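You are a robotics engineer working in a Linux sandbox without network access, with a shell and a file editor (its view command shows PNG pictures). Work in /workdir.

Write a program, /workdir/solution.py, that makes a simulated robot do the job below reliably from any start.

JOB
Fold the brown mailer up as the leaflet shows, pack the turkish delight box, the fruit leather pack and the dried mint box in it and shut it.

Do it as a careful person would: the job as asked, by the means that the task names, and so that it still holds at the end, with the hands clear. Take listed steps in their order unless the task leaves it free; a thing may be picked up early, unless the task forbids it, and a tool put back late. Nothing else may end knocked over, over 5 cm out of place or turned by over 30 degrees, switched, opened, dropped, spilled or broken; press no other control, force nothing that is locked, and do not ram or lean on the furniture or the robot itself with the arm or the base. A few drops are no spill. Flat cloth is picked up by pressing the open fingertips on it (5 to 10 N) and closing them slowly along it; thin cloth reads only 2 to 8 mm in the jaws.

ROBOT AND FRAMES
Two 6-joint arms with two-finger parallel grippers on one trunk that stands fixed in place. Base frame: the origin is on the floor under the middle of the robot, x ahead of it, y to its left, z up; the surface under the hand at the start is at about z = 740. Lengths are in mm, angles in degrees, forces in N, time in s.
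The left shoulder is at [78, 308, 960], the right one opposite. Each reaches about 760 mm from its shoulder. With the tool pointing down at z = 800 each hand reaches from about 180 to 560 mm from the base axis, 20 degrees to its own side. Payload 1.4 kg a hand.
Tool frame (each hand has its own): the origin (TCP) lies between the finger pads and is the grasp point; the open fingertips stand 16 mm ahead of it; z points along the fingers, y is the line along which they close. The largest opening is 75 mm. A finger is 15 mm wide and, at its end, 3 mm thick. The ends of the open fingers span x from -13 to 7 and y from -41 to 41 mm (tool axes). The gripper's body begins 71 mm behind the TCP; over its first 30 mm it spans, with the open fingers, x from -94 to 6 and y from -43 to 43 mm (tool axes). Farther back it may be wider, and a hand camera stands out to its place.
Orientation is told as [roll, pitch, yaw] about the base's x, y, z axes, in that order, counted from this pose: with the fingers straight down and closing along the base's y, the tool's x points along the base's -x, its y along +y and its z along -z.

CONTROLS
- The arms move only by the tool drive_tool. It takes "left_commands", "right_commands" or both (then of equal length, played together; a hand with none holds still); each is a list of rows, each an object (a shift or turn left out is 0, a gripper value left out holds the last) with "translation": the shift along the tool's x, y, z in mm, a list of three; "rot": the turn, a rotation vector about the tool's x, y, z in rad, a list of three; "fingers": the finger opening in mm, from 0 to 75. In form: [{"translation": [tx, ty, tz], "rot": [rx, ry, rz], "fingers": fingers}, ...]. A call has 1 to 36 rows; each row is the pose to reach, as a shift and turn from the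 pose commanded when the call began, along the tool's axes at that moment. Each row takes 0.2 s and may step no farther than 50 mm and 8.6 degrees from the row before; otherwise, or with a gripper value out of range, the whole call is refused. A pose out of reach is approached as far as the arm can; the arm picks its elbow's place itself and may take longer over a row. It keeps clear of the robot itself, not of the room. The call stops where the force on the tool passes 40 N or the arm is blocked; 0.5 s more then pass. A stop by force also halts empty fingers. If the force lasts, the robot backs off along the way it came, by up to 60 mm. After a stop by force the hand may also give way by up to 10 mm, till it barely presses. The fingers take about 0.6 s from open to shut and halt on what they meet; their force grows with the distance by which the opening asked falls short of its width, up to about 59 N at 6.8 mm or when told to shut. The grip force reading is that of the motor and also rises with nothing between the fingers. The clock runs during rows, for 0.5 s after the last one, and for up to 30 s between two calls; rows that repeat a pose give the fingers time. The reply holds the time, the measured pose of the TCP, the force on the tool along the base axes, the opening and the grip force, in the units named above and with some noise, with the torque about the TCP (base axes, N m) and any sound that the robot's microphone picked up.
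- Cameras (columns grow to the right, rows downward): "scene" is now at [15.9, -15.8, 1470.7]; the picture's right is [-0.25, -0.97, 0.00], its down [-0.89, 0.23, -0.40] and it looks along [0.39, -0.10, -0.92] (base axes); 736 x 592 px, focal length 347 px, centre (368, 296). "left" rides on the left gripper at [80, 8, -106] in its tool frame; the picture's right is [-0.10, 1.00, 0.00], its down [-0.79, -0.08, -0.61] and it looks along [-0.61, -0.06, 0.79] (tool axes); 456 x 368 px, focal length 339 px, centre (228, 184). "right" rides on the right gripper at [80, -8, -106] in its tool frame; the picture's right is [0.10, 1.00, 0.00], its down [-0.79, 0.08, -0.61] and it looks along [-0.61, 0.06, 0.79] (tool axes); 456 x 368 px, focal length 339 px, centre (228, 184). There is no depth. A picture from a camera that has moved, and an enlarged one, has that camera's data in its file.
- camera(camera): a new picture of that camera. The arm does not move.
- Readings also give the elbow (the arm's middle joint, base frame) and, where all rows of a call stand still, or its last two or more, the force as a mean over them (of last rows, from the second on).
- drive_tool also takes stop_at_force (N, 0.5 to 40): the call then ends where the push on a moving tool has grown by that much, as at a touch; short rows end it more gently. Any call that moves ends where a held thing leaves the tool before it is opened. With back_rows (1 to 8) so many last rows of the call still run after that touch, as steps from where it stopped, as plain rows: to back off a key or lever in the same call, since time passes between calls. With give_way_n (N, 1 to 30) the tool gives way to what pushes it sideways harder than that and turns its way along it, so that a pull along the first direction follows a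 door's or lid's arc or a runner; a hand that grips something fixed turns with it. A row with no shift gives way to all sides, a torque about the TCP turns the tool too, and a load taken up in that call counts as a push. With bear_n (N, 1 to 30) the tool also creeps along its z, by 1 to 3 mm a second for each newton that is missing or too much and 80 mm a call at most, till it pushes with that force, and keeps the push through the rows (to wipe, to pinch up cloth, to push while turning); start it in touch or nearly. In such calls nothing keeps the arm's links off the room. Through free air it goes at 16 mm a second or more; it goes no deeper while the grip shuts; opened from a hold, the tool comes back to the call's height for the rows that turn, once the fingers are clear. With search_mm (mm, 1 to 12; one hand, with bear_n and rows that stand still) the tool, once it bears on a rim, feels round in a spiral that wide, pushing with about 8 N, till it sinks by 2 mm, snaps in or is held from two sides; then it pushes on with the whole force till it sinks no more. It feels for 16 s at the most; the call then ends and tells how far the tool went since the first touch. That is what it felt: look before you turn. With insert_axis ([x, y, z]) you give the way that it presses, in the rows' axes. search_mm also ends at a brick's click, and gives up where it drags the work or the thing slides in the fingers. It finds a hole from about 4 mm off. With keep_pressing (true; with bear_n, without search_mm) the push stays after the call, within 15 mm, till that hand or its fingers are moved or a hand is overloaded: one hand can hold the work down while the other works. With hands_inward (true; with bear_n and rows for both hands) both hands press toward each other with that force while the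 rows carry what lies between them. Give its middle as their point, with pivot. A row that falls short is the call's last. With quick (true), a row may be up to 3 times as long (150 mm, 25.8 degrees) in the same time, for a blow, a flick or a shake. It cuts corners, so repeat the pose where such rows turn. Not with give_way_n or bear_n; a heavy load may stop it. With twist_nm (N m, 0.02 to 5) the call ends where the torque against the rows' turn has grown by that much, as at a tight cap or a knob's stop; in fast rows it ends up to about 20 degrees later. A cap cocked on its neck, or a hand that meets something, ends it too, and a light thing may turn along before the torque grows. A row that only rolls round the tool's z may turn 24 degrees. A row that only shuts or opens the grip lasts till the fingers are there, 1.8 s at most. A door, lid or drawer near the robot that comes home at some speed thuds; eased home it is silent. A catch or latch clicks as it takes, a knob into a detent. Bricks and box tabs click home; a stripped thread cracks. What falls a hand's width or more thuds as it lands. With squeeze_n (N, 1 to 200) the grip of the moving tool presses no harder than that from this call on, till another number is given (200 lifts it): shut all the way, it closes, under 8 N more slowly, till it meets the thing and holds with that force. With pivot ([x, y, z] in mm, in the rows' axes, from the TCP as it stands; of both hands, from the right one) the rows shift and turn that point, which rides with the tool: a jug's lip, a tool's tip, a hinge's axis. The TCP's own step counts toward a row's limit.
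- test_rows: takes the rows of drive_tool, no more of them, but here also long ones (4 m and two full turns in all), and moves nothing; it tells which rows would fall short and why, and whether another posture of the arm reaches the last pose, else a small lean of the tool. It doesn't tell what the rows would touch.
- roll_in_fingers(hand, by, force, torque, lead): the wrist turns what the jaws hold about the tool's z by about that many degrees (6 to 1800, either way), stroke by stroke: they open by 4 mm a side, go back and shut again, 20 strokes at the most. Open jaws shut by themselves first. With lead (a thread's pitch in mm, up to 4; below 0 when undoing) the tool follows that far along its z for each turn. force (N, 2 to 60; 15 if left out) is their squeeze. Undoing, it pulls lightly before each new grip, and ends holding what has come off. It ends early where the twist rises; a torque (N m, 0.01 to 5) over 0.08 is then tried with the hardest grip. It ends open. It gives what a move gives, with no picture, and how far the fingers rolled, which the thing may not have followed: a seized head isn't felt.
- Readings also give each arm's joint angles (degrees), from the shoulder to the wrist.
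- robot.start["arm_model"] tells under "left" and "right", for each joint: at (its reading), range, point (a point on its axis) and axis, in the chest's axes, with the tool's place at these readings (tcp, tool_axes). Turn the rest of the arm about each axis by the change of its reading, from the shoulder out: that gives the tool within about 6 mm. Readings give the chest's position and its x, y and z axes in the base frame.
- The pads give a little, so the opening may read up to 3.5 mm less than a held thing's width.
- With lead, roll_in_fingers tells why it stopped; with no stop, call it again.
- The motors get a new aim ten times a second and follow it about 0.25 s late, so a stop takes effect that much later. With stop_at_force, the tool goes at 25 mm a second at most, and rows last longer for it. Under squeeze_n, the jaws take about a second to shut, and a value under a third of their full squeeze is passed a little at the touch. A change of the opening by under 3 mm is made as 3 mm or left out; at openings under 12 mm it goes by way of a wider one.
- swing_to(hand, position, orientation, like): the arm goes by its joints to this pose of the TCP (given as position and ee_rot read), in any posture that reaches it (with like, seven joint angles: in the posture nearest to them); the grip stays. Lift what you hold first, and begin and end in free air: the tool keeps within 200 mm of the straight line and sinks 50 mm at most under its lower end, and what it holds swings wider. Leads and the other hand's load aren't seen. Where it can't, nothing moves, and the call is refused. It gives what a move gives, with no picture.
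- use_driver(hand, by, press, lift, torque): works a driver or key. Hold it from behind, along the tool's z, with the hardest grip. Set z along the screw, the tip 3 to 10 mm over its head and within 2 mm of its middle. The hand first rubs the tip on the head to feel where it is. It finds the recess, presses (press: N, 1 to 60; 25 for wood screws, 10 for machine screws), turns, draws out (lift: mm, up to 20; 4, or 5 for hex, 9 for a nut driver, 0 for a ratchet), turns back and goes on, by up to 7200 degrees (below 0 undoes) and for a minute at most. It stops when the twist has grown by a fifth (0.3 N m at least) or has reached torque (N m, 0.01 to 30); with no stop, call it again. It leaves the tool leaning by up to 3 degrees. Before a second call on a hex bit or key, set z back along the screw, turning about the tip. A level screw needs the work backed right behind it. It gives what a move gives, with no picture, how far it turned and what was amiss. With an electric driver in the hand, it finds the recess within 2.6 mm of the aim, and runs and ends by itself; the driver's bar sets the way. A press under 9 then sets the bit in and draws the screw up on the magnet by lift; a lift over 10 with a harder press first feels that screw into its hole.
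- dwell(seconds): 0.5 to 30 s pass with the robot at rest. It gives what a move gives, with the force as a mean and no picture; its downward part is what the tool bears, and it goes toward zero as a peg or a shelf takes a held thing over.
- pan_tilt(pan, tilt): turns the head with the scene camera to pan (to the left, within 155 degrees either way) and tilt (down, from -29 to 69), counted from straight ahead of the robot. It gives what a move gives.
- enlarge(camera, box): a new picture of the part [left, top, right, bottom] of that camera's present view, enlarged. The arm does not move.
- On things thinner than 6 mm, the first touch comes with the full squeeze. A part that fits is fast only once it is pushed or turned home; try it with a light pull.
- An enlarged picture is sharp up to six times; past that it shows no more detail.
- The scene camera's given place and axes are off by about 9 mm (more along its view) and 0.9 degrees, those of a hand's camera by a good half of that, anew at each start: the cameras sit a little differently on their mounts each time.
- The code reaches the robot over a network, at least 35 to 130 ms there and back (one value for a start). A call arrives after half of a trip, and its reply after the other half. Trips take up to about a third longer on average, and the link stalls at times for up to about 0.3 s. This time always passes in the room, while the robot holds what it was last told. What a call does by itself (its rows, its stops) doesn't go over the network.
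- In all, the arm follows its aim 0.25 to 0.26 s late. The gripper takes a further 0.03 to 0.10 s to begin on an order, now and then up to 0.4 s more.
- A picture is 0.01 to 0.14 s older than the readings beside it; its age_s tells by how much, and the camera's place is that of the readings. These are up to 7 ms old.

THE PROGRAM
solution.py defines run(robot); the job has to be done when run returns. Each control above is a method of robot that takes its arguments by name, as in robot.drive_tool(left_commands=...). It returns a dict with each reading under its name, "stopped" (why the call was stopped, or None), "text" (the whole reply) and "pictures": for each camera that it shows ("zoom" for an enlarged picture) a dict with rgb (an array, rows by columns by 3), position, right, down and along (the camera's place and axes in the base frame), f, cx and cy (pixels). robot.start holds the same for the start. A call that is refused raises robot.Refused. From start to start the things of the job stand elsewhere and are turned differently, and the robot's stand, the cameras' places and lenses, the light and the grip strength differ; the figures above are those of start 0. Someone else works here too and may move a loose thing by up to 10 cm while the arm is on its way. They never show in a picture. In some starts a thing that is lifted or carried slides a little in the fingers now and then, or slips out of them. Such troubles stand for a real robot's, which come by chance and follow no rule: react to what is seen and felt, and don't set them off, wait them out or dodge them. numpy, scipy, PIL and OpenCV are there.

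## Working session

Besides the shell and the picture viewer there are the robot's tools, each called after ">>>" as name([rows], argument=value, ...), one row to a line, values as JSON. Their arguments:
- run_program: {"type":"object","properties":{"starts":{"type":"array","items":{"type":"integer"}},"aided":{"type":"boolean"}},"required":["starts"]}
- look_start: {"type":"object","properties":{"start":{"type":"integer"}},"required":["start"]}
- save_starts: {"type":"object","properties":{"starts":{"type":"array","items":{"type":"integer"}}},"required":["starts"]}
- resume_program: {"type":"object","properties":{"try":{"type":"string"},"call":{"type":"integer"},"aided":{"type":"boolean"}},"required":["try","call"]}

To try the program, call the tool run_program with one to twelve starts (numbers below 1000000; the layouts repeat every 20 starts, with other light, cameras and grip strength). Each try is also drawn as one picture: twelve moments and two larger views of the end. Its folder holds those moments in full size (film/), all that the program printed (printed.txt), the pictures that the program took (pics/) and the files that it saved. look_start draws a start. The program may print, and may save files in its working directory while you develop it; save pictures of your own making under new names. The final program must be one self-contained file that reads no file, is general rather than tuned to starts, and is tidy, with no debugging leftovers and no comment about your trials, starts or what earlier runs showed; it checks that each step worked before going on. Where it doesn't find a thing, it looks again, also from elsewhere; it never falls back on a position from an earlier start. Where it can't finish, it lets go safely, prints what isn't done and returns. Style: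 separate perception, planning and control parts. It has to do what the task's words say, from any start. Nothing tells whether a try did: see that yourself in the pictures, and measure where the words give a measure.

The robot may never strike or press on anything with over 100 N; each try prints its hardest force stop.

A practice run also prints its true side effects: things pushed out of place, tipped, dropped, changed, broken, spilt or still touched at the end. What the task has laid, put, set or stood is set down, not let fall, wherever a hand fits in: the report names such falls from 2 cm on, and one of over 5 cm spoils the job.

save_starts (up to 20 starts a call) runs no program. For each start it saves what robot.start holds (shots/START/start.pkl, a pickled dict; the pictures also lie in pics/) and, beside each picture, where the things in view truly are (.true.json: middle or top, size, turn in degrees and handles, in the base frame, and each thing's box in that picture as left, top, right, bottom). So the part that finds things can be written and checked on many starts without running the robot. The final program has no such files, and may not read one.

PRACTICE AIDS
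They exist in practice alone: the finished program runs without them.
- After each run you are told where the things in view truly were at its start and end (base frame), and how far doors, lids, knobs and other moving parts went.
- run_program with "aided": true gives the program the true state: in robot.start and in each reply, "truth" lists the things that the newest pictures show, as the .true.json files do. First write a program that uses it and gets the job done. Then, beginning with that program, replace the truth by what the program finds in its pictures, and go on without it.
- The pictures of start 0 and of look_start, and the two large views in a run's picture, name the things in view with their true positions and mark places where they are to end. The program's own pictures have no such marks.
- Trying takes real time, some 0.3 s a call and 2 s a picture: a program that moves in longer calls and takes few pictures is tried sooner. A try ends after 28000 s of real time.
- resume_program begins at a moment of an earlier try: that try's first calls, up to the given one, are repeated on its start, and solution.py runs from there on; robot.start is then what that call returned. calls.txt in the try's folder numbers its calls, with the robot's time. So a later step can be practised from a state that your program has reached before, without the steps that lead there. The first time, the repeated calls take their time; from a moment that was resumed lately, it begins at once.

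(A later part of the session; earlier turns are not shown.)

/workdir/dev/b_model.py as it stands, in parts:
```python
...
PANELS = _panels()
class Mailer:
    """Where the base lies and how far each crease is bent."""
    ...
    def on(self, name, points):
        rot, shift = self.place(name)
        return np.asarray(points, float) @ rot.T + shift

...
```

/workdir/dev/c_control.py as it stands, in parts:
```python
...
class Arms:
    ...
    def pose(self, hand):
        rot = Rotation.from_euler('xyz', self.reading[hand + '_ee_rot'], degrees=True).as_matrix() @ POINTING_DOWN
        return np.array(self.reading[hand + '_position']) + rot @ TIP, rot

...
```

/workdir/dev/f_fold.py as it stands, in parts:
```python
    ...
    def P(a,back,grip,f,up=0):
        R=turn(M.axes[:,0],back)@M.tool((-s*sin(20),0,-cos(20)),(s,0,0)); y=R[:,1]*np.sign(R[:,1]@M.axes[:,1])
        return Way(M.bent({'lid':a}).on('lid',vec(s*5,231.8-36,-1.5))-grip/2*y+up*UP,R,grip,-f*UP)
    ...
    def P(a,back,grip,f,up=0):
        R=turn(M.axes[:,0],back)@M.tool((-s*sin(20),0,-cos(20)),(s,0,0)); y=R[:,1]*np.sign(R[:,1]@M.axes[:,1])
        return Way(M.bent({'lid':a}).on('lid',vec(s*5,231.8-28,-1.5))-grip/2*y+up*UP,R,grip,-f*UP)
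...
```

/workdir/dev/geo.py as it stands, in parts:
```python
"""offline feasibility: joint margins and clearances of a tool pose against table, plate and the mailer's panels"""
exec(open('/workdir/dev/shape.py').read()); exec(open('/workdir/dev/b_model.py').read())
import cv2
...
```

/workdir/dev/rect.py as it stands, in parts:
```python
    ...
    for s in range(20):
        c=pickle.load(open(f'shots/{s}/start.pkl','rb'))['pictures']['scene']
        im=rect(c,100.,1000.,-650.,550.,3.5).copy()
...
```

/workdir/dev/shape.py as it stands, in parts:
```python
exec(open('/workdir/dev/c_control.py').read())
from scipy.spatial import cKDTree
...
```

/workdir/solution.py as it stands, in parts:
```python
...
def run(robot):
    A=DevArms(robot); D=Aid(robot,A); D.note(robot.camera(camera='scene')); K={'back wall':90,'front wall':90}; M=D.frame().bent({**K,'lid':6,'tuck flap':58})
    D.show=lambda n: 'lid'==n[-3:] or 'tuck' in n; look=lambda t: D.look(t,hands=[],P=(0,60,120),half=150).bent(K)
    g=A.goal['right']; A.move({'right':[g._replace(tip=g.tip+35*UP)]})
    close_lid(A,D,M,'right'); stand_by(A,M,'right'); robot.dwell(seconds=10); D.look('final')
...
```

View /workdir/tmp/a.png

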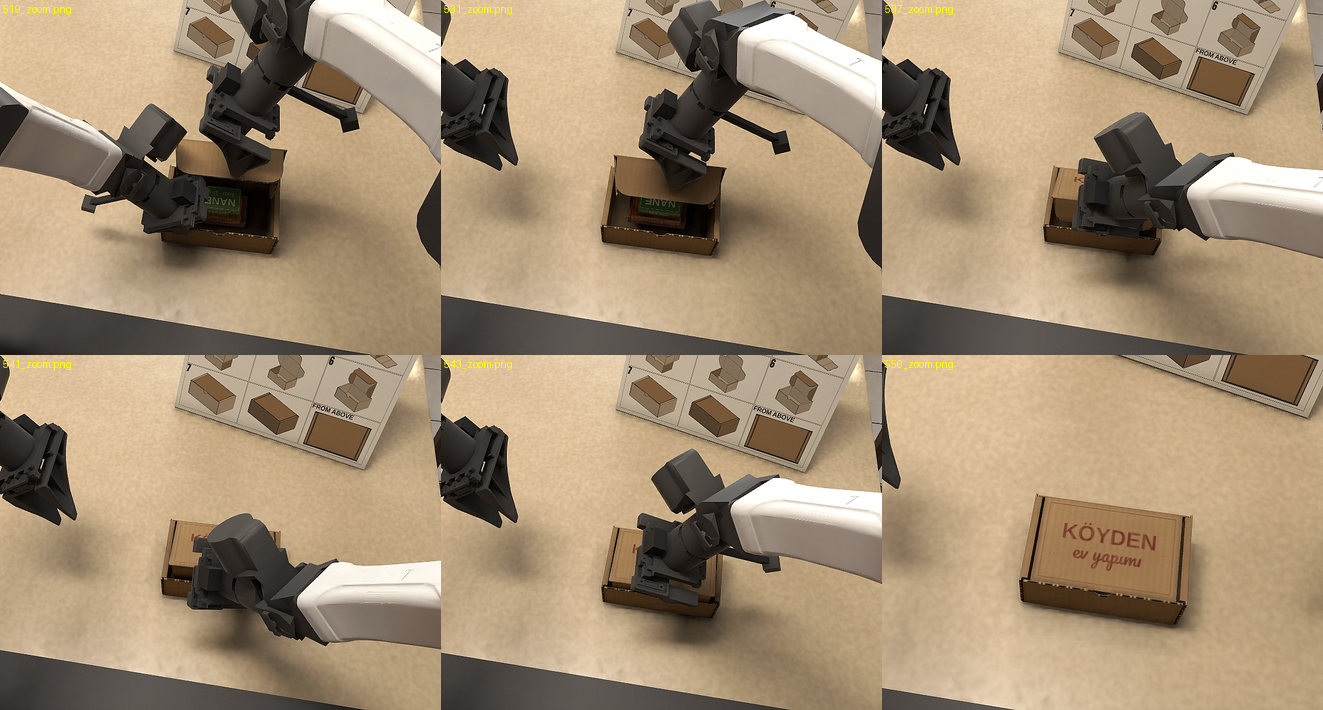

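```bash
cd /workdir
for r in 013 030 032 034 036 037 039 041 042 057 059 060 061 062; do d=$(ls -d runs/${r}_*); echo "== $r $(head -1 $d/printed.txt | cut -c1-30) last $(tail -1 $d/calls.txt)"; sed -n '/^def run/,$p' $d/solution.py | grep -v ^STATES | tail -n +2 | sed 's/A=DevArms(robot); D=Aid(robot,A);//' | cut -c1-330; done
```

```text
== 013 [dragged]  | [385.0, -51.0, 74 last 50 58.8 s drive_tool
     M=D.frame()
    M=drag(A,D,M,Frame(410,-60,-92))
    h='right'; u=50
    RL=lean(M,'left',35,0)
    A.move({'left':[M.way((-45,15,130),RL,0)],h:[M.way((u,-140,130),lean(M,h,0,0),0)]})
    hold(A,M,'left',-45,15,RL)
    for side,back in ((25,5),(0,0),(10,10)):
        R=lean(M,h,side,back); print(side,back)
        A.move({h:[M.way((u,-137,40),R,0),M.way((u,-137,15))]})
        for f in (0,2,4):
            A.move({h:[M.way((u,-137,2),force=(0,0,-f))]},step=6); print('  down',f,M.inv(A.tip(h)),M.R.T@A.push(h))
        for v,f in ((-130,1),(-124,2),(-124,3),(-124,4),(-124,5),(-124,6)):
            A.move({h:[M.way((u,v,2),force=(0,f,-3))]},step=6); print('  in',f,M.inv(A.tip(h)),M.R.T@A.push(h))
        for f in (2,1,0):
            A.move({h:[M.way((u,-124,2),force=(0,5,-f))]},step=6); print('  up',f,M.inv(A.tip(h)),M.R.T@A.push(h))
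        A.move({h:[M.way((u,-124,2),force=(0,0,-1)),M.way((u,-137,30))]},step=10)
== 030 state 42.0 42.1 0.2 last 68 68.7 s enlarge
     M=D.frame(); h='right'
    g=Grasp(h,'front wall',(55,-107),20,-1)
    N,g=scoop(A,M,g,62,14,D); D.look('pinched',hands=[h]); D.side(h)
    N2=N.bent({'front wall':90}); carry(A,g,between(N,N2,3)); D.look(90,hands=[h])
    let_go(A,g,N2,62); M=D.look('free',hands=[h])
    g=Grasp(h,'front wall',(55,-92),20,-1)
    N,g=scoop(A,M,g,62,29,D); D.look('pinched',hands=[h]); D.side(h)
    for a,x,yaw in ((75,385,-88),(95,370,-95),(115,350,-102),(130,335,-106),(145,320,-110)):
        N2=Mailer((x,-45,740),yaw,{'front wall':a}); carry(A,g,between(N,N2,3)); N=N2; D.look(a,hands=[h])
    D.side(h)
== 032 state 52.9 53.1 0.3 last 71 71.4 s enlarge
     M=D.frame(); h='right'
    g=Grasp(h,'front wall',(55,-108.5),20,-1)
    N2=M.bent({'front wall':128}); carry(A,g,[N2],12); M=D.look(128,hands=[h])
    rot=A.goal[h].rot
    A.move({h:[A.goal[h]]},rest=3,squeeze_n=12); D.look('light',hands=[h]); print(A.reading['right_gripper_force'])
    for a,f in ((138,16),(148,18),(158,20),(168,22),(175,25)):
        tip=grasp_pose(N2.bent({'front wall':a}),g)[0]
        A.move({h:[Way(tip,rot,0,-f*UP)]},step=8,rest=1); D.look(a,hands=[h]); print(A.reading['right_gripper_force'])
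    D.side(h)
    A.move({h:[Way(grasp_pose(N2.bent({'front wall':145}),g)[0],rot,0,-12*UP),Way(grasp_pose(N2,g)[0],rot,0,-8*UP)]},step=8); D.look('back',hands=[h])
    let_go(A,g,N2,92); D.look('free',hands=[h])
== 034 state 97.1 97.1 0.2 last 109 174.5 s enlarge
     M=D.frame(); h='right'; s=1; o='left'
    n=h+' front ear'; g=Grasp(h,n,(s*122,-97),-s*75,s); N=M.bent({n:145,'front wall':88})
    def free(tag):
        let_go(A,g,N,85,24); return D.look(tag,hands=[])
    robot.dwell(seconds=30); M=free('30 s')
    grab(A,M,g); carry(A,g,between(M,N,5),1); D.look('again',hands=[]); M=free('twice')
    grab(A,M,g)
    for k in range(4): carry(A,g,between(M,N,5)+between(N,M,5),1)
    carry(A,g,between(M,N,5),1); D.look('again',hands=[]); M=free('7 times')
== 036 state 175.6 175.6 0.2 last 131 207.8 s enlarge
     M=D.frame(); h='right'; s=1; o='left'
    an=Grasp(o,'front wall',(-s*72,-98),-s*40,s)
    U=raised(M,58); carry(A,an,[U],-1); D.look('lifted',hands=[o])
    print({k[13:]:v['centre'][2]-741 for k,v in D.new.items() if 'right' in k or 'lid' in k or 'tuck' in k})
    n=h+' back ear'; g=Grasp(h,n,(s*120,85),-s*20,s)
    N,g=scoop(A,raised(M,34),g,55,22,gap=64,clear=14); D.look('pinched',hands=[h]); D.side(h)
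    N=raised(N,-34); both(A,[an,g],[N],[5,3]); D.look('down',hands=HANDS)
    N2=N.bent({n:115}); carry(A,g,between(N,N2,4),6); D.look(115,hands=[h])
    overfold(A,N2,g,155,(12,12),5,D=D)
    let_go(A,g,N2,92,24); M=D.look('free',hands=[])
== 037 state 207.7 207.8 0.3 last 200 352.5 s enlarge
     M=D.frame()
    park(A,'right',M)
    an=Grasp('left','front wall',(-72,-98),-40,1); G=Frame(372,0,-90,M.angles); carry(A,an,between(raised(M,8),raised(G,8),3)+[G],1)
    release(A,'left'); park(A,'left',M); M=D.look('moved',hands=[])
    an=anchor(A,M,'right',61,40); M=D.look('anchor',hands=[])
    front_ear(A,D,M,'left'); M=D.look('free',hands=[])
    A.move({'left':[M.way((-130,-30,150))]})
    back_ear(A,D,M,an,'left'); M=D.look('free',hands=[])
    A.move({'left':[M.way((-200,30,150))]})
    side_wall(A,D,M,an,'left',70,40); park(A,'left',M); M=D.look('free',hands=[])
    an=anchor(A,M,'left',25,15); M=D.look('anchor',hands=[])
    side_wall(A,D,M,an,'right'); park(A,'right',M); M=D.look('free',hands=[])
== 039 state 352.4 352.5 0.5 last 233 409.5 s enlarge
     M=D.frame()
    an=anchor(A,M,'left',48,40); G=Frame(372,-10,-90,M.angles); carry(A,an,between(raised(M,8),raised(G,8),3),1); carry(A,an,[G],8)
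    M=D.look('moved',hands=[])
    press_flat(A,D,M,'right',90,84,32,33,11,4,7); M=D.look('free',hands=[])
    press_flat(A,D,M,'right',165,0,42,38,26,1.2,1.5); M=D.look('free',hands=[])
    outer_wall(A,D,M,an,'right'); park(A,'right',M); M=D.look('free',hands=[])
== 041 state 435.5 435.6 0.5 last 264 446.9 s enlarge
     M=D.look('free',hands=[]); n='left back ear'
    g=Grasp('left',n,(-122,92),-45,-1); h='left'
    tip,rot=grasp_pose(M,g); z=rot[:,2]; gap=34
    A.move({h:[Way(tip-75*z,rot,gap),Way(tip-45*z,rot,gap)]},squeeze_n=200); miss=A.goal[h].tip-A.tip(h); D.look('near',hands=[h])
    A.move({h:[Way(tip+miss,rot,gap)]},step=15); D.look('in',hands=[h]); D.side(h)
    A.move({h:[Way(tip+miss,rot,0),Way(tip+miss,rot,0,-3*UP)]},step=15,rest=1); D.look('shut',hands=[h]); D.side(h)
    N=M.bent({n:90}); carry(A,g,[N],3); D.look('90',hands=[h])
    for a in (50,70,86):
        N2=N.bent({'back wall':a}); carry(A,g,between(N,N2,3),6); N=N2; D.look(a,hands=[h])
== 042 state 352.4 352.5 0.5 last 270 463.5 s enlarge
     M=D.frame()
    an=anchor(A,M,'left',48,40); G=Frame(362,-10,-90,M.angles); carry(A,an,between(raised(M,8),raised(G,8),3),1); carry(A,an,[G],8)
    M=D.look('moved',hands=[])
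    press_flat(A,D,M,'right',90,84,30,27,22,1.2,1.5); M=D.look('free',hands=[])
    press_flat(A,D,M,'right',165,0,42,38,22,1.2,1.5); M=D.look('free',hands=[])
    outer_wall(A,D,M,an,'right'); M=D.look('free',hands=[])
    release(A,'left',off=UP); A.move({'left':[M.way((-60,-40,130)),M.way((-110,80,130),upright(M,'left'))]}); M=D.look('free',hands=[])
    g,N=back_wall(A,D,M); M=D.look('held',hands=['left'])
    roll_over(A,D,M,'right')
== 057 state 471.1 471.2 0.3 last 295 492.8 s enlarge
     M=D.frame(); h='right'; s=1; PALM=vec(6,0,-87)
    def L(t):
        D.note(robot.enlarge(camera='scene',box=[300,200,500,360])); M=D.frame()
        print(t,[round(M.angle('right '+k),1) for k in ('outer wall','wall top','inner wall')],A.width(h),A.reading['right_gripper_force'],A.force(h),'palm',M.inv(A.tip(h)+A.pose(h)[1]@PALM),round(A.reading['time_s'],1))
    def dwell(t):
        A.reading=robot.dwell(seconds=t); A.after({})
    tip,rot=A.goal[h][:2]; y=M.axes[:,0]; L('start')
    A.move({h:[Way(tip,rot,0,-14*UP,PALM),Way(tip-y,rot,13,-14*UP,PALM)]},rest=2); L(13)
    A.move({h:[Way(tip,rot,0,-14*UP,PALM)]},rest=5,squeeze_n=3); L('light')
    for f in (22,28,34):
        A.move({h:[Way(tip-(f-14)/5*UP,rot,0,-f*UP,PALM)]},step=10,rest=3); L(f)
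    for k in range(4): dwell(1.5); L(k)
    tip,rot=A.pose(h); A.move({h:[Way(tip,rot,0),Way(tip+5*UP,rot,30)]},step=15); D.look('open',hands=[h])
== 059 state 489.4 489.5 0.1 last 307 513.7 s enlarge
     M=D.frame(); h='right'; A.restart('left')
    tip,rot=A.pose(h); A.move({h:[Way(tip+8*UP,rot,0,-6*UP),Way(tip+8*UP,rot,14,-6*UP)]},step=15)
    A.move({h:[Way(*A.pose(h),0,-2*UP)]},rest=3,squeeze_n=200); print(A.reading['right_gripper_force'])
    release(A,'left',24,off=vec(0,0,1.3)); M=D.look('free')
    outer_wall2(A,D,M,'left'); M=D.look('free',hands=[])
    roll_over(A,D,M,'left',M.angle('left outer wall')-2)
    latch(A,D,M,'left')
== 060 state 489.4 489.5 0.1 last 309 520.2 s enlarge
     M=D.frame(); h='right'; A.restart('left')
    tip,rot=A.pose(h); A.move({h:[Way(tip+8*UP,rot,0,-6*UP),Way(tip+8*UP,rot,14,-6*UP)]},step=15)
    A.move({h:[Way(*A.pose(h),0,-8*UP)]},rest=3,squeeze_n=200); print(A.reading['right_gripper_force'])
    release(A,'left',24,off=vec(0,0,1.3)); M=D.look('free',hands=[])
    g=Grasp('left','left inner wall',(-205,0),15,-1)
    A.move({'left':[M.way((-190,0,150),upright(M,'left',30))]})
    grab(A,M,g,down=0)
    raise_side(A,D,M,g); M=D.look('free',hands=[])
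    roll_over(A,D,M,'left',M.angle('left outer wall'))
    latch(A,D,M,'left')
== 061 state 520.1 520.2 0.3 last 310 522.8 s drive_tool
     M=D.frame(); h='right'
    roll_over(A,D,M,'left',39)
    latch(A,D,M,'left')
== 062 state 520.1 520.2 0.3 last 334 550.4 s drive_tool
     M=D.frame(); h='right'
    roll_over(A,D,M,'left',39)
    latch(A,D,M,'left')
```

```bash
cd /workdir && cat dev/rect.py; cat > tmp/lay.py <<'E'
import pickle,json,sys,cv2
exec(open('/workdir/dev/c_control.py').read()); exec(open('/workdir/dev/b_model.py').read())
def tile(k,S=2.6):
    p=pickle.load(open(f'/workdir/shots/{k}/start.pkl','rb'))['pictures']['scene']
    xs=np.arange(900,100,-S); ys=np.arange(620,-560,-S); X,Y=np.meshgrid(xs,ys,indexing='ij'); d=np.stack([X,Y,np.full_like(X,740)],-1)-p['position']; z=d@p['along']
    im=cv2.remap(np.ascontiguousarray(np.asarray(p['rgb'],np.uint8)),(p['cx']+p['f']*(d@p['right'])/z).astype('f4'),(p['cy']+p['f']*(d@p['down'])/z).astype('f4'),cv2.INTER_LINEAR)
    px=lambda P: np.round(np.c_[(620-P[:,1])/S,(900-P[:,0])/S]).astype(np.int32)
    M=Mailer((390,0,740),-90)
    for n in PANELS: cv2.polylines(im,[px(M.on(n,PANELS[n].outline))],True,(255,0,0),1)
    for x in (350,430,510): cv2.polylines(im,[px(np.array([(x-26,350),(x+26,350),(x+26,450),(x-26,450)]))],True,(0,0,255),1)
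    cv2.putText(im,str(k),(4,18),0,.6,(255,255,0),2); return im
ks=[int(a) for a in sys.argv[1:]]; T=[tile(k) for k in ks]
cv2.imwrite('/workdir/tmp/a.png',np.vstack([np.hstack(T[i:i+4]) for i in range(0,len(T),4)])[:,:,::-1])
E
python3 tmp/lay.py $(seq 0 19)
```

```text
import numpy as np, cv2, pickle
def rect(c,x0,x1,y0,y1,res,z=741):
    xs=np.arange(x1,x0,-res); ys=np.arange(y1,y0,-res); X,Y=np.meshgrid(xs,ys,indexing='ij')
    d=np.stack([X,Y,np.full_like(X,z)],-1)-c['position']; w=d@c['along']
    return cv2.remap(c['rgb'],(c['cx']+c['f']*(d@c['right'])/w).astype('f4'),(c['cy']+c['f']*(d@c['down'])/w).astype('f4'),cv2.INTER_LINEAR)
if __name__=='__main__':
    T=[]
    for s in range(20):
        c=pickle.load(open(f'shots/{s}/start.pkl','rb'))['pictures']['scene']
        im=rect(c,100.,1000.,-650.,550.,3.5).copy()
        P=lambda x,y:(int((550-y)/3.5),int((1000-x)/3.5))
        x0=350
        cv2.polylines(im,[np.array([P(x0-122,-142),P(x0-57,-142),P(x0-57,-229),P(x0+57,-229),P(x0+200,-137),P(x0+288,-77),P(x0+288,77),P(x0+200,137),P(x0+57,229),P(x0-57,229),P(x0-57,142),P(x0-122,142)])],True,(0,0,255),1)
        cv2.putText(im,str(s),(3,15),0,0.5,(255,255,0),2); T.append(im)
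    W=np.vstack([np.hstack(T[i*5:i*5+5]) for i in range(4)]); cv2.imwrite('tmp/a.png',W[:,:,::-1])
```

View /workdir/tmp/a.png

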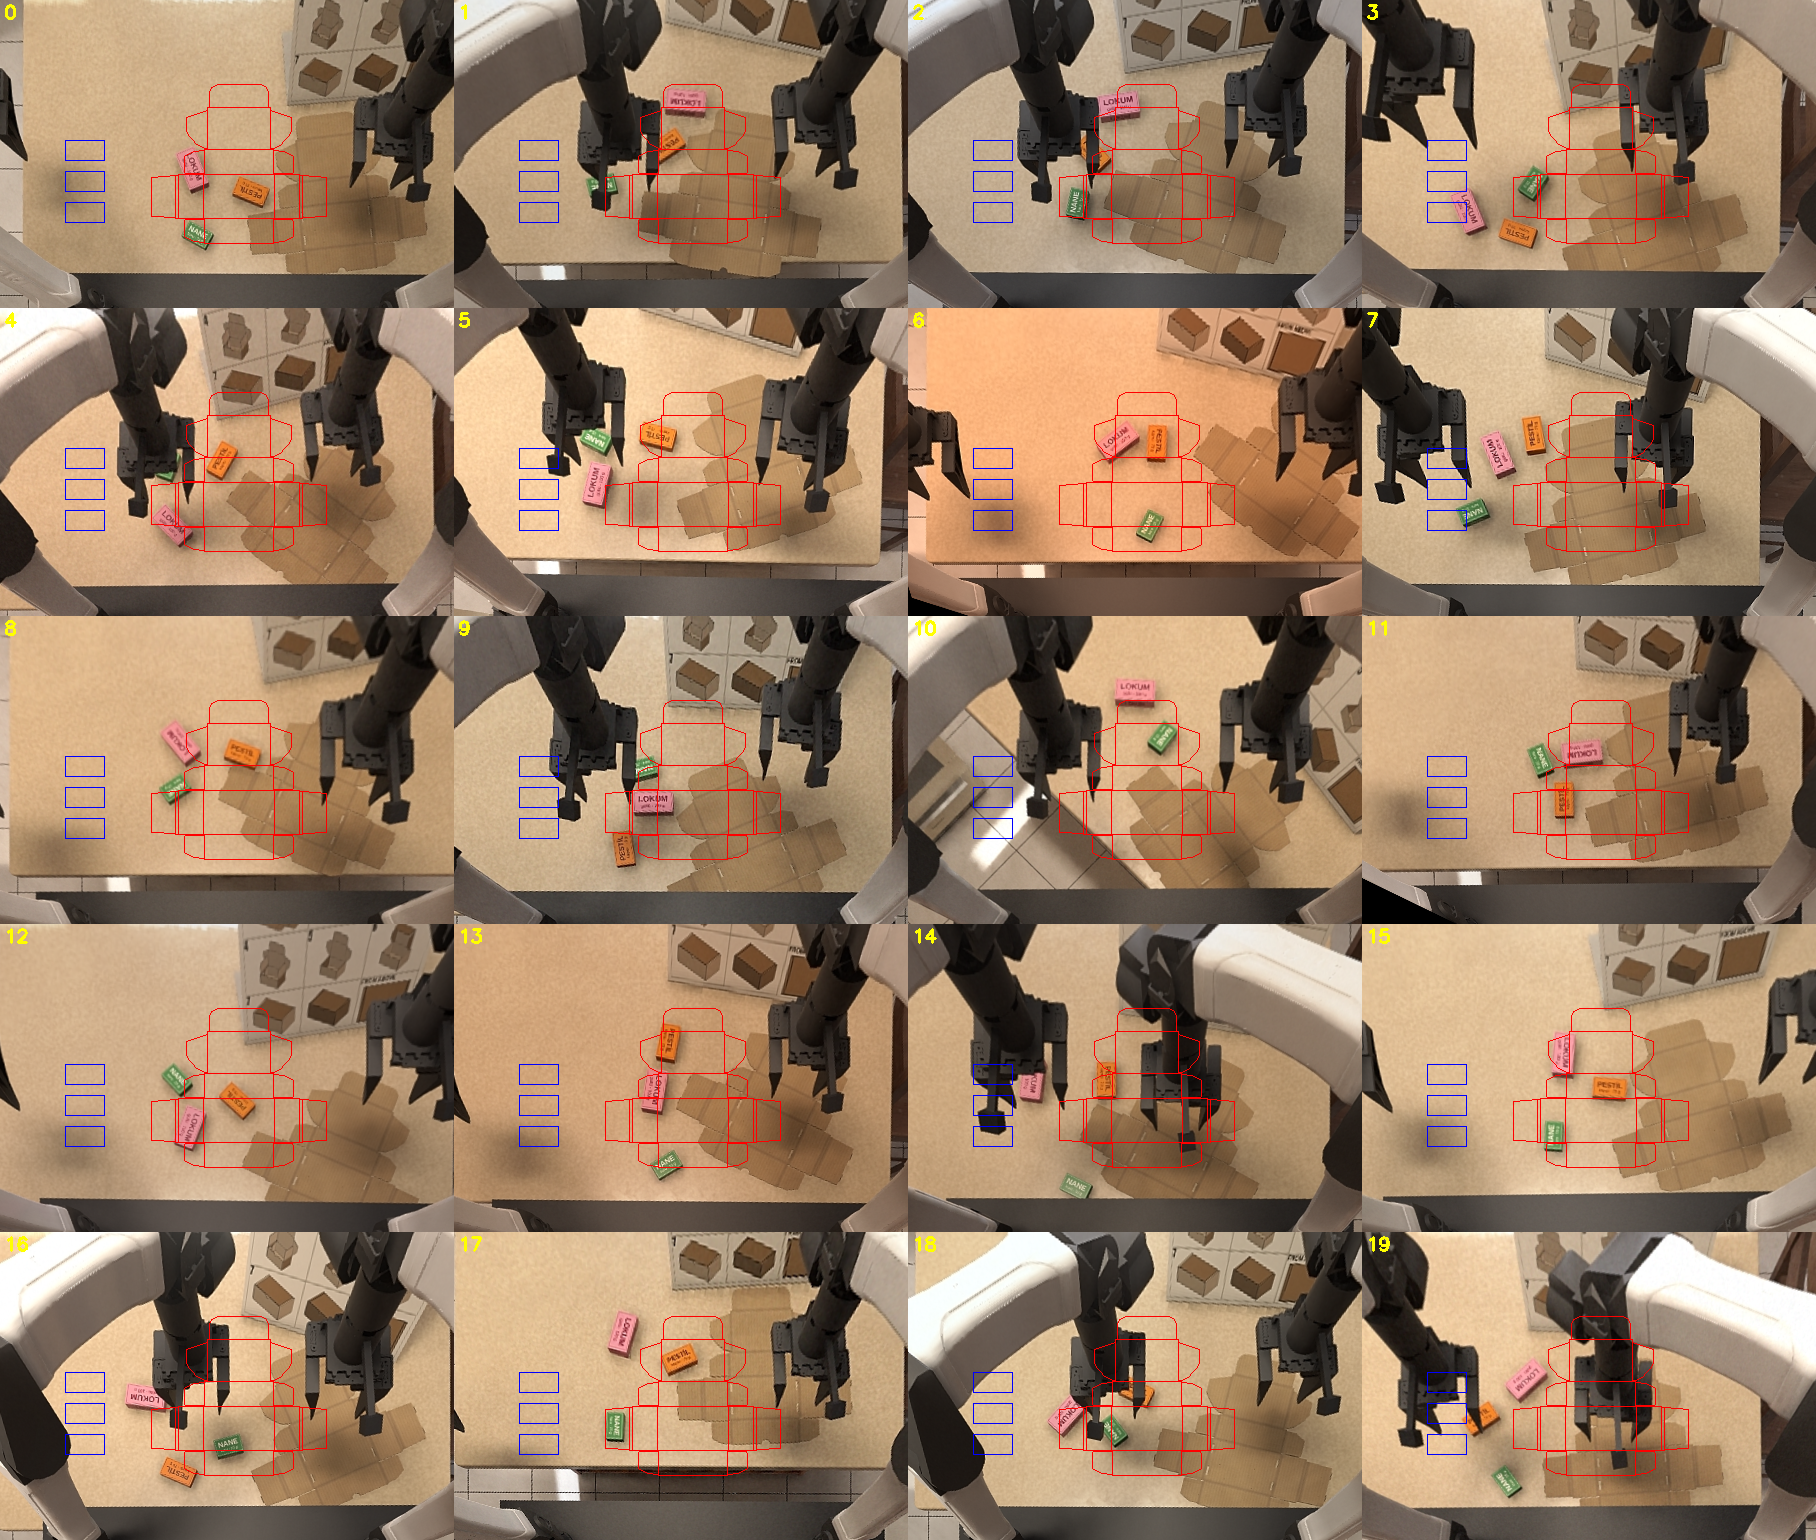

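```bash
cd /workdir
for r in 028 029 031; do d=$(ls -d runs/${r}_*); echo "== $r $(head -1 $d/printed.txt | cut -c1-30) last $(tail -1 $d/calls.txt)"; sed -n '/^def run/,$p' $d/solution.py | grep -v ^STATES | tail -n +2 | sed 's/A=DevArms(robot); D=Aid(robot,A);//' | cut -c1-250; done; grep -l "42\.[01] s" runs/02*/calls.txt; cut -c1-210 runs/031*/printed.txt | head -14;  cut -c1-210 runs/062*/printed.txt | sed 's/B=.*|.*\] -[0-9.]* [0-9] |/ /' ; cut -c1-200 runs/060*/printed.txt | head -6
```

```text
== 028 state 42.0 42.1 0.2 last 41 48.1 s drive_tool
     M=D.frame(); h='right'
    g=Grasp(h,'front wall',(55,-107),20,-1)
    N=scoop(A,M,g,62,14,D); D.look('pinched',hands=[h]); D.side(h)
    N2=N.bent({'front wall':90}); carry(A,g,between(N,N2,3)); D.look(90,hands=[h])
    let_go(A,g,N2,62); M=D.look('free',hands=[h])
    g=Grasp(h,'front wall',(55,-92),20,-1)
    N=scoop(A,M,g,62,29,D); D.look('pinched',hands=[h]); D.side(h)
    for a,x,yaw in ((75,385,-88),(95,370,-95),(115,350,-102),(130,335,-106),(145,320,-110)):
        N2=Mailer((x,-45,740),yaw,{'front wall':a}); carry(A,g,between(N,N2,3)); N=N2; D.look(a,hands=[h])
    D.side(h)
== 029 state 42.0 42.1 0.2 last 45 49.9 s drive_tool
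     M=D.frame(); h='right'
    g=Grasp(h,'front wall',(55,-107),20,-1)
    N=scoop(A,M,g,62,14,D); D.look('pinched',hands=[h]); D.side(h)
    N2=N.bent({'front wall':90}); carry(A,g,between(N,N2,3)); D.look(90,hands=[h])
    let_go(A,g,N2,62); M=D.look('free',hands=[h])
    g=Grasp(h,'front wall',(55,-92),20,-1)
    N=scoop(A,M,g,62,29,D); D.look('pinched',hands=[h]); D.side(h)
    for a,x,yaw in ((75,385,-88),(95,370,-95),(115,350,-102),(130,335,-106),(145,320,-110)):
        N2=Mailer((x,-45,740),yaw,{'front wall':a}); carry(A,g,between(N,N2,3)); N=N2; D.look(a,hands=[h])
    D.side(h)
== 031 state 50.9 51.0 0.3 last 67 67.9 s enlarge
     M=D.frame(); h='right'
    g=Grasp(h,'front wall',(55,-108.5),20,-1)
    N=Frame(395,-49,-85,{'front wall':90}); N2=Frame(380,-49,-92,{'front wall':125})
    carry(A,g,between(N,N2,6),8); M=D.look(125,hands=[h]); D.side(h)
    rot=A.goal[h].rot; off=A.goal[h].tip-grasp_pose(N2,g)[0]
    for a,f in ((135,14),(145,16),(155,18),(165,20),(175,25)):
        gap=3+13*sin(a-125); tip=grasp_pose(N2.bent({'front wall':a}),g)[0]; n=N2.place('front wall')[0][:,2]
        A.move({h:[Way(tip+n*(gap/2-1.5),rot,gap if a>135 else 0,-f*UP)]},step=8,rest=1); D.look(a,hands=[h])
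    D.side(h)
    A.move({h:[Way(grasp_pose(N2.bent({'front wall':145}),g)[0],rot,8,-8*UP),Way(grasp_pose(N2,g)[0],rot,0,-5*UP)]},step=8); D.look('back',hands=[h])
    let_go(A,g,N2,92); D.look('free',hands=[h])
runs/023_start7/calls.txt
runs/024_start7/calls.txt
runs/025_start7/calls.txt
runs/026_start7/calls.txt
runs/027_start7/calls.txt
runs/028_start7/calls.txt
runs/029_start7/calls.txt
state 50.9 51.0 0.3
[125] F=120 | [405.0, -47.0, 741.0] -91.0 0 | r:[ 55.2 -33.   45.3] e[-1.8 19.6  1.2] w2.4 F[-0.9 -3.  -9.1]
[135] F=123 | [405.0, -47.0, 741.0] -91.0 0 | r:[ 55.7 -28.6  41.8] e[-1.4 16.1  4.2] w2.4 F[ -1.2  -2.5 -16.3]
[145] F=130 | [406.0, -48.0, 741.0] -91.0 0 | r:[ 62.4 -41.7  10.8] e[  6.2  -2.7 -19.2] w8.6 F[  0.    1.4 -10.7]
[155] F=132 | [406.0, -48.0, 741.0] -91.0 0 | r:[ 63.4 -44.5   6.7] e[  7.1 -10.9 -14.9] w8.6 F[ -0.    2.2 -13.2]
[165] F=129 | [406.0, -48.0, 741.0] -91.0 0 | r:[ 63.6 -44.4   5.6] e[  7.2 -14.6  -7. ] w10.0 F[ -0.3   2.  -17.3]
[175] F=128 | [406.0, -48.0, 741.0] -91.0 0 | r:[ 63.7 -44.8   4.6] e[  7.3 -17.3   1.5] w11.6 F[ -0.4   1.5 -23.9]
[back] B=3 F=116 | [413.0, -44.0, 753.0] -91.0 6 | r:[ 59.8 -53.2  28.2] e[ -0.3   7.3 -15.9] w2.2 F[0.7 0.2 1.2]
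[free] F=74 | [383.0, -52.0, 742.0] -91.0 0 | r:[ 67.4 -56.1 102. ] e[-0.8  1.2  1.5] w30.5 F[-0.3  0.1 -1.5]
state 520.1 520.2 0.3
[on]   l:[-114.5   33.1   60.9] e[2.8 1.1 2.5] w54.0 F[-2.4 -0.8  0.9]
[up]   l:[-67.3  36.3  69.4] e[5.9 4.2 7.3] w50.2 F[ 2.1  0.2 -1.8]
[down]   l:[-70.6  36.9  41.2] e[7.3 4.6 7.1] w38.6 F[ 1.   1.  -3.7]
[shut]   l:[-85.8  38.1  39.4] e[6.9 4.6 5.9] w8.4 F[ 0.7  2.  -4.8]
open [90.4, 51.4, 122.7] 12.7 [ 0.9 -1.5  3.7] palm [-85.1 -36.2  77.6] -8.0
14 [89.8, 66.5, 109.4] 12.4 [ 0.4 -0.1 12.3] palm [-84.2 -37.9  74.8] -14.0
   >> ['heard: click, click']
light [89.8, 80.5, 99.8] 9.5 [ 1.   0.5 14.2] palm [-84.4 -37.8  73.1] -16.0
24 [89.6, 90.1, 90.3] 9.5 [-0.5  0.2 22.9] palm [-87.1 -40.6  69.5] -25.0
30 [89.6, 90.1, 90.3] 9.5 [ 0.5  0.1 30.8] palm [-89.4 -42.1  65.7] -29.0
34 [89.7, 90.1, 90.3] 9.5 [-0.7  0.9 36.2] palm [-89.2 -42.4  65. ] -37.0
35 [90.0, 90.1, 90.3] 9.5 [-1.   0.9 37.8] palm [-88.9 -42.5  64.7] -38.0
!!! stopped in row 2 (left hand): the force on the tool passed its limit at 42 N (the readings are from after the stop); the commanded pose is now the measured one ["left joints allow a turn about the tool's z 
Traceback (most recent call last):
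  File "solution.py", line 591, in run
    latch(A,D,M,'left')
    ~~~~~^^^^^^^^^^^^^^
  File "solution.py", line 558, in latch
    A.move({h:[Way(A.tip(h)-UP,A.pose(h)[1],0,-f*UP,PALM)]},step=10,rest=6); L(f)
    ~~~~~~^^^^^^^^^^^^^^^^^^^^^^^^^^^^^^^^^^^^^^^^^^^^^^^^^^^^^^^^^^^^^^^^^
  File "solution.py", line 213, in move
    self.after(ends)
    ~~~~~~~~~~^^^^^^
  File "solution.py", line 341, in after
    super().after(ends)
    ~~~~~~~~~~~~~^^^^^^
  File "solution.py", line 222, in after
    raise Failure('stopped')
<run_path>.Failure: stopped
state 489.4 489.5 0.1
54.8
[free] B=85 F=88 lbe=70 lfe=82 llw=1 rfe=90 riw=94 rlw=1 row=90 rwt=87 | [348.0, 3.0, 742.0] -83.0 1 |
[raised] B=84 lbe=87 lfe=88 liw=28 llw=1 low=74 lwt=1 rfe=90 riw=95 row=90 rwt=86 | [344.0, 2.0, 743.0] -81.0 1 | l:[-97.1   1.7 114.9] e[-11.2  -5.4   2.5] w2.2 F[ 3.6  1.  -1.3] r:[86.2 23.5 19.6] e
[bent] B=84 lbe=78 lfe=83 liw=78 llw=1 low=39 lwt=8 rfe=90 riw=95 row=90 rwt=86 | [344.0, 1.0, 743.0] -81.0 1 | l:[-121.3    1.1   85.4] e[-0.2 -7.4  0.3] w2.2 F[-0.2  1.9  0.3] r:[87.8 23.6 19.2] e[ 
[free] B=84 F=88 lfe=83 liw=49 llw=1 lwt=4 rfe=90 riw=95 rlw=1 row=90 rwt=86 | [344.0, 1.0, 743.0] -81.0 1 |
```

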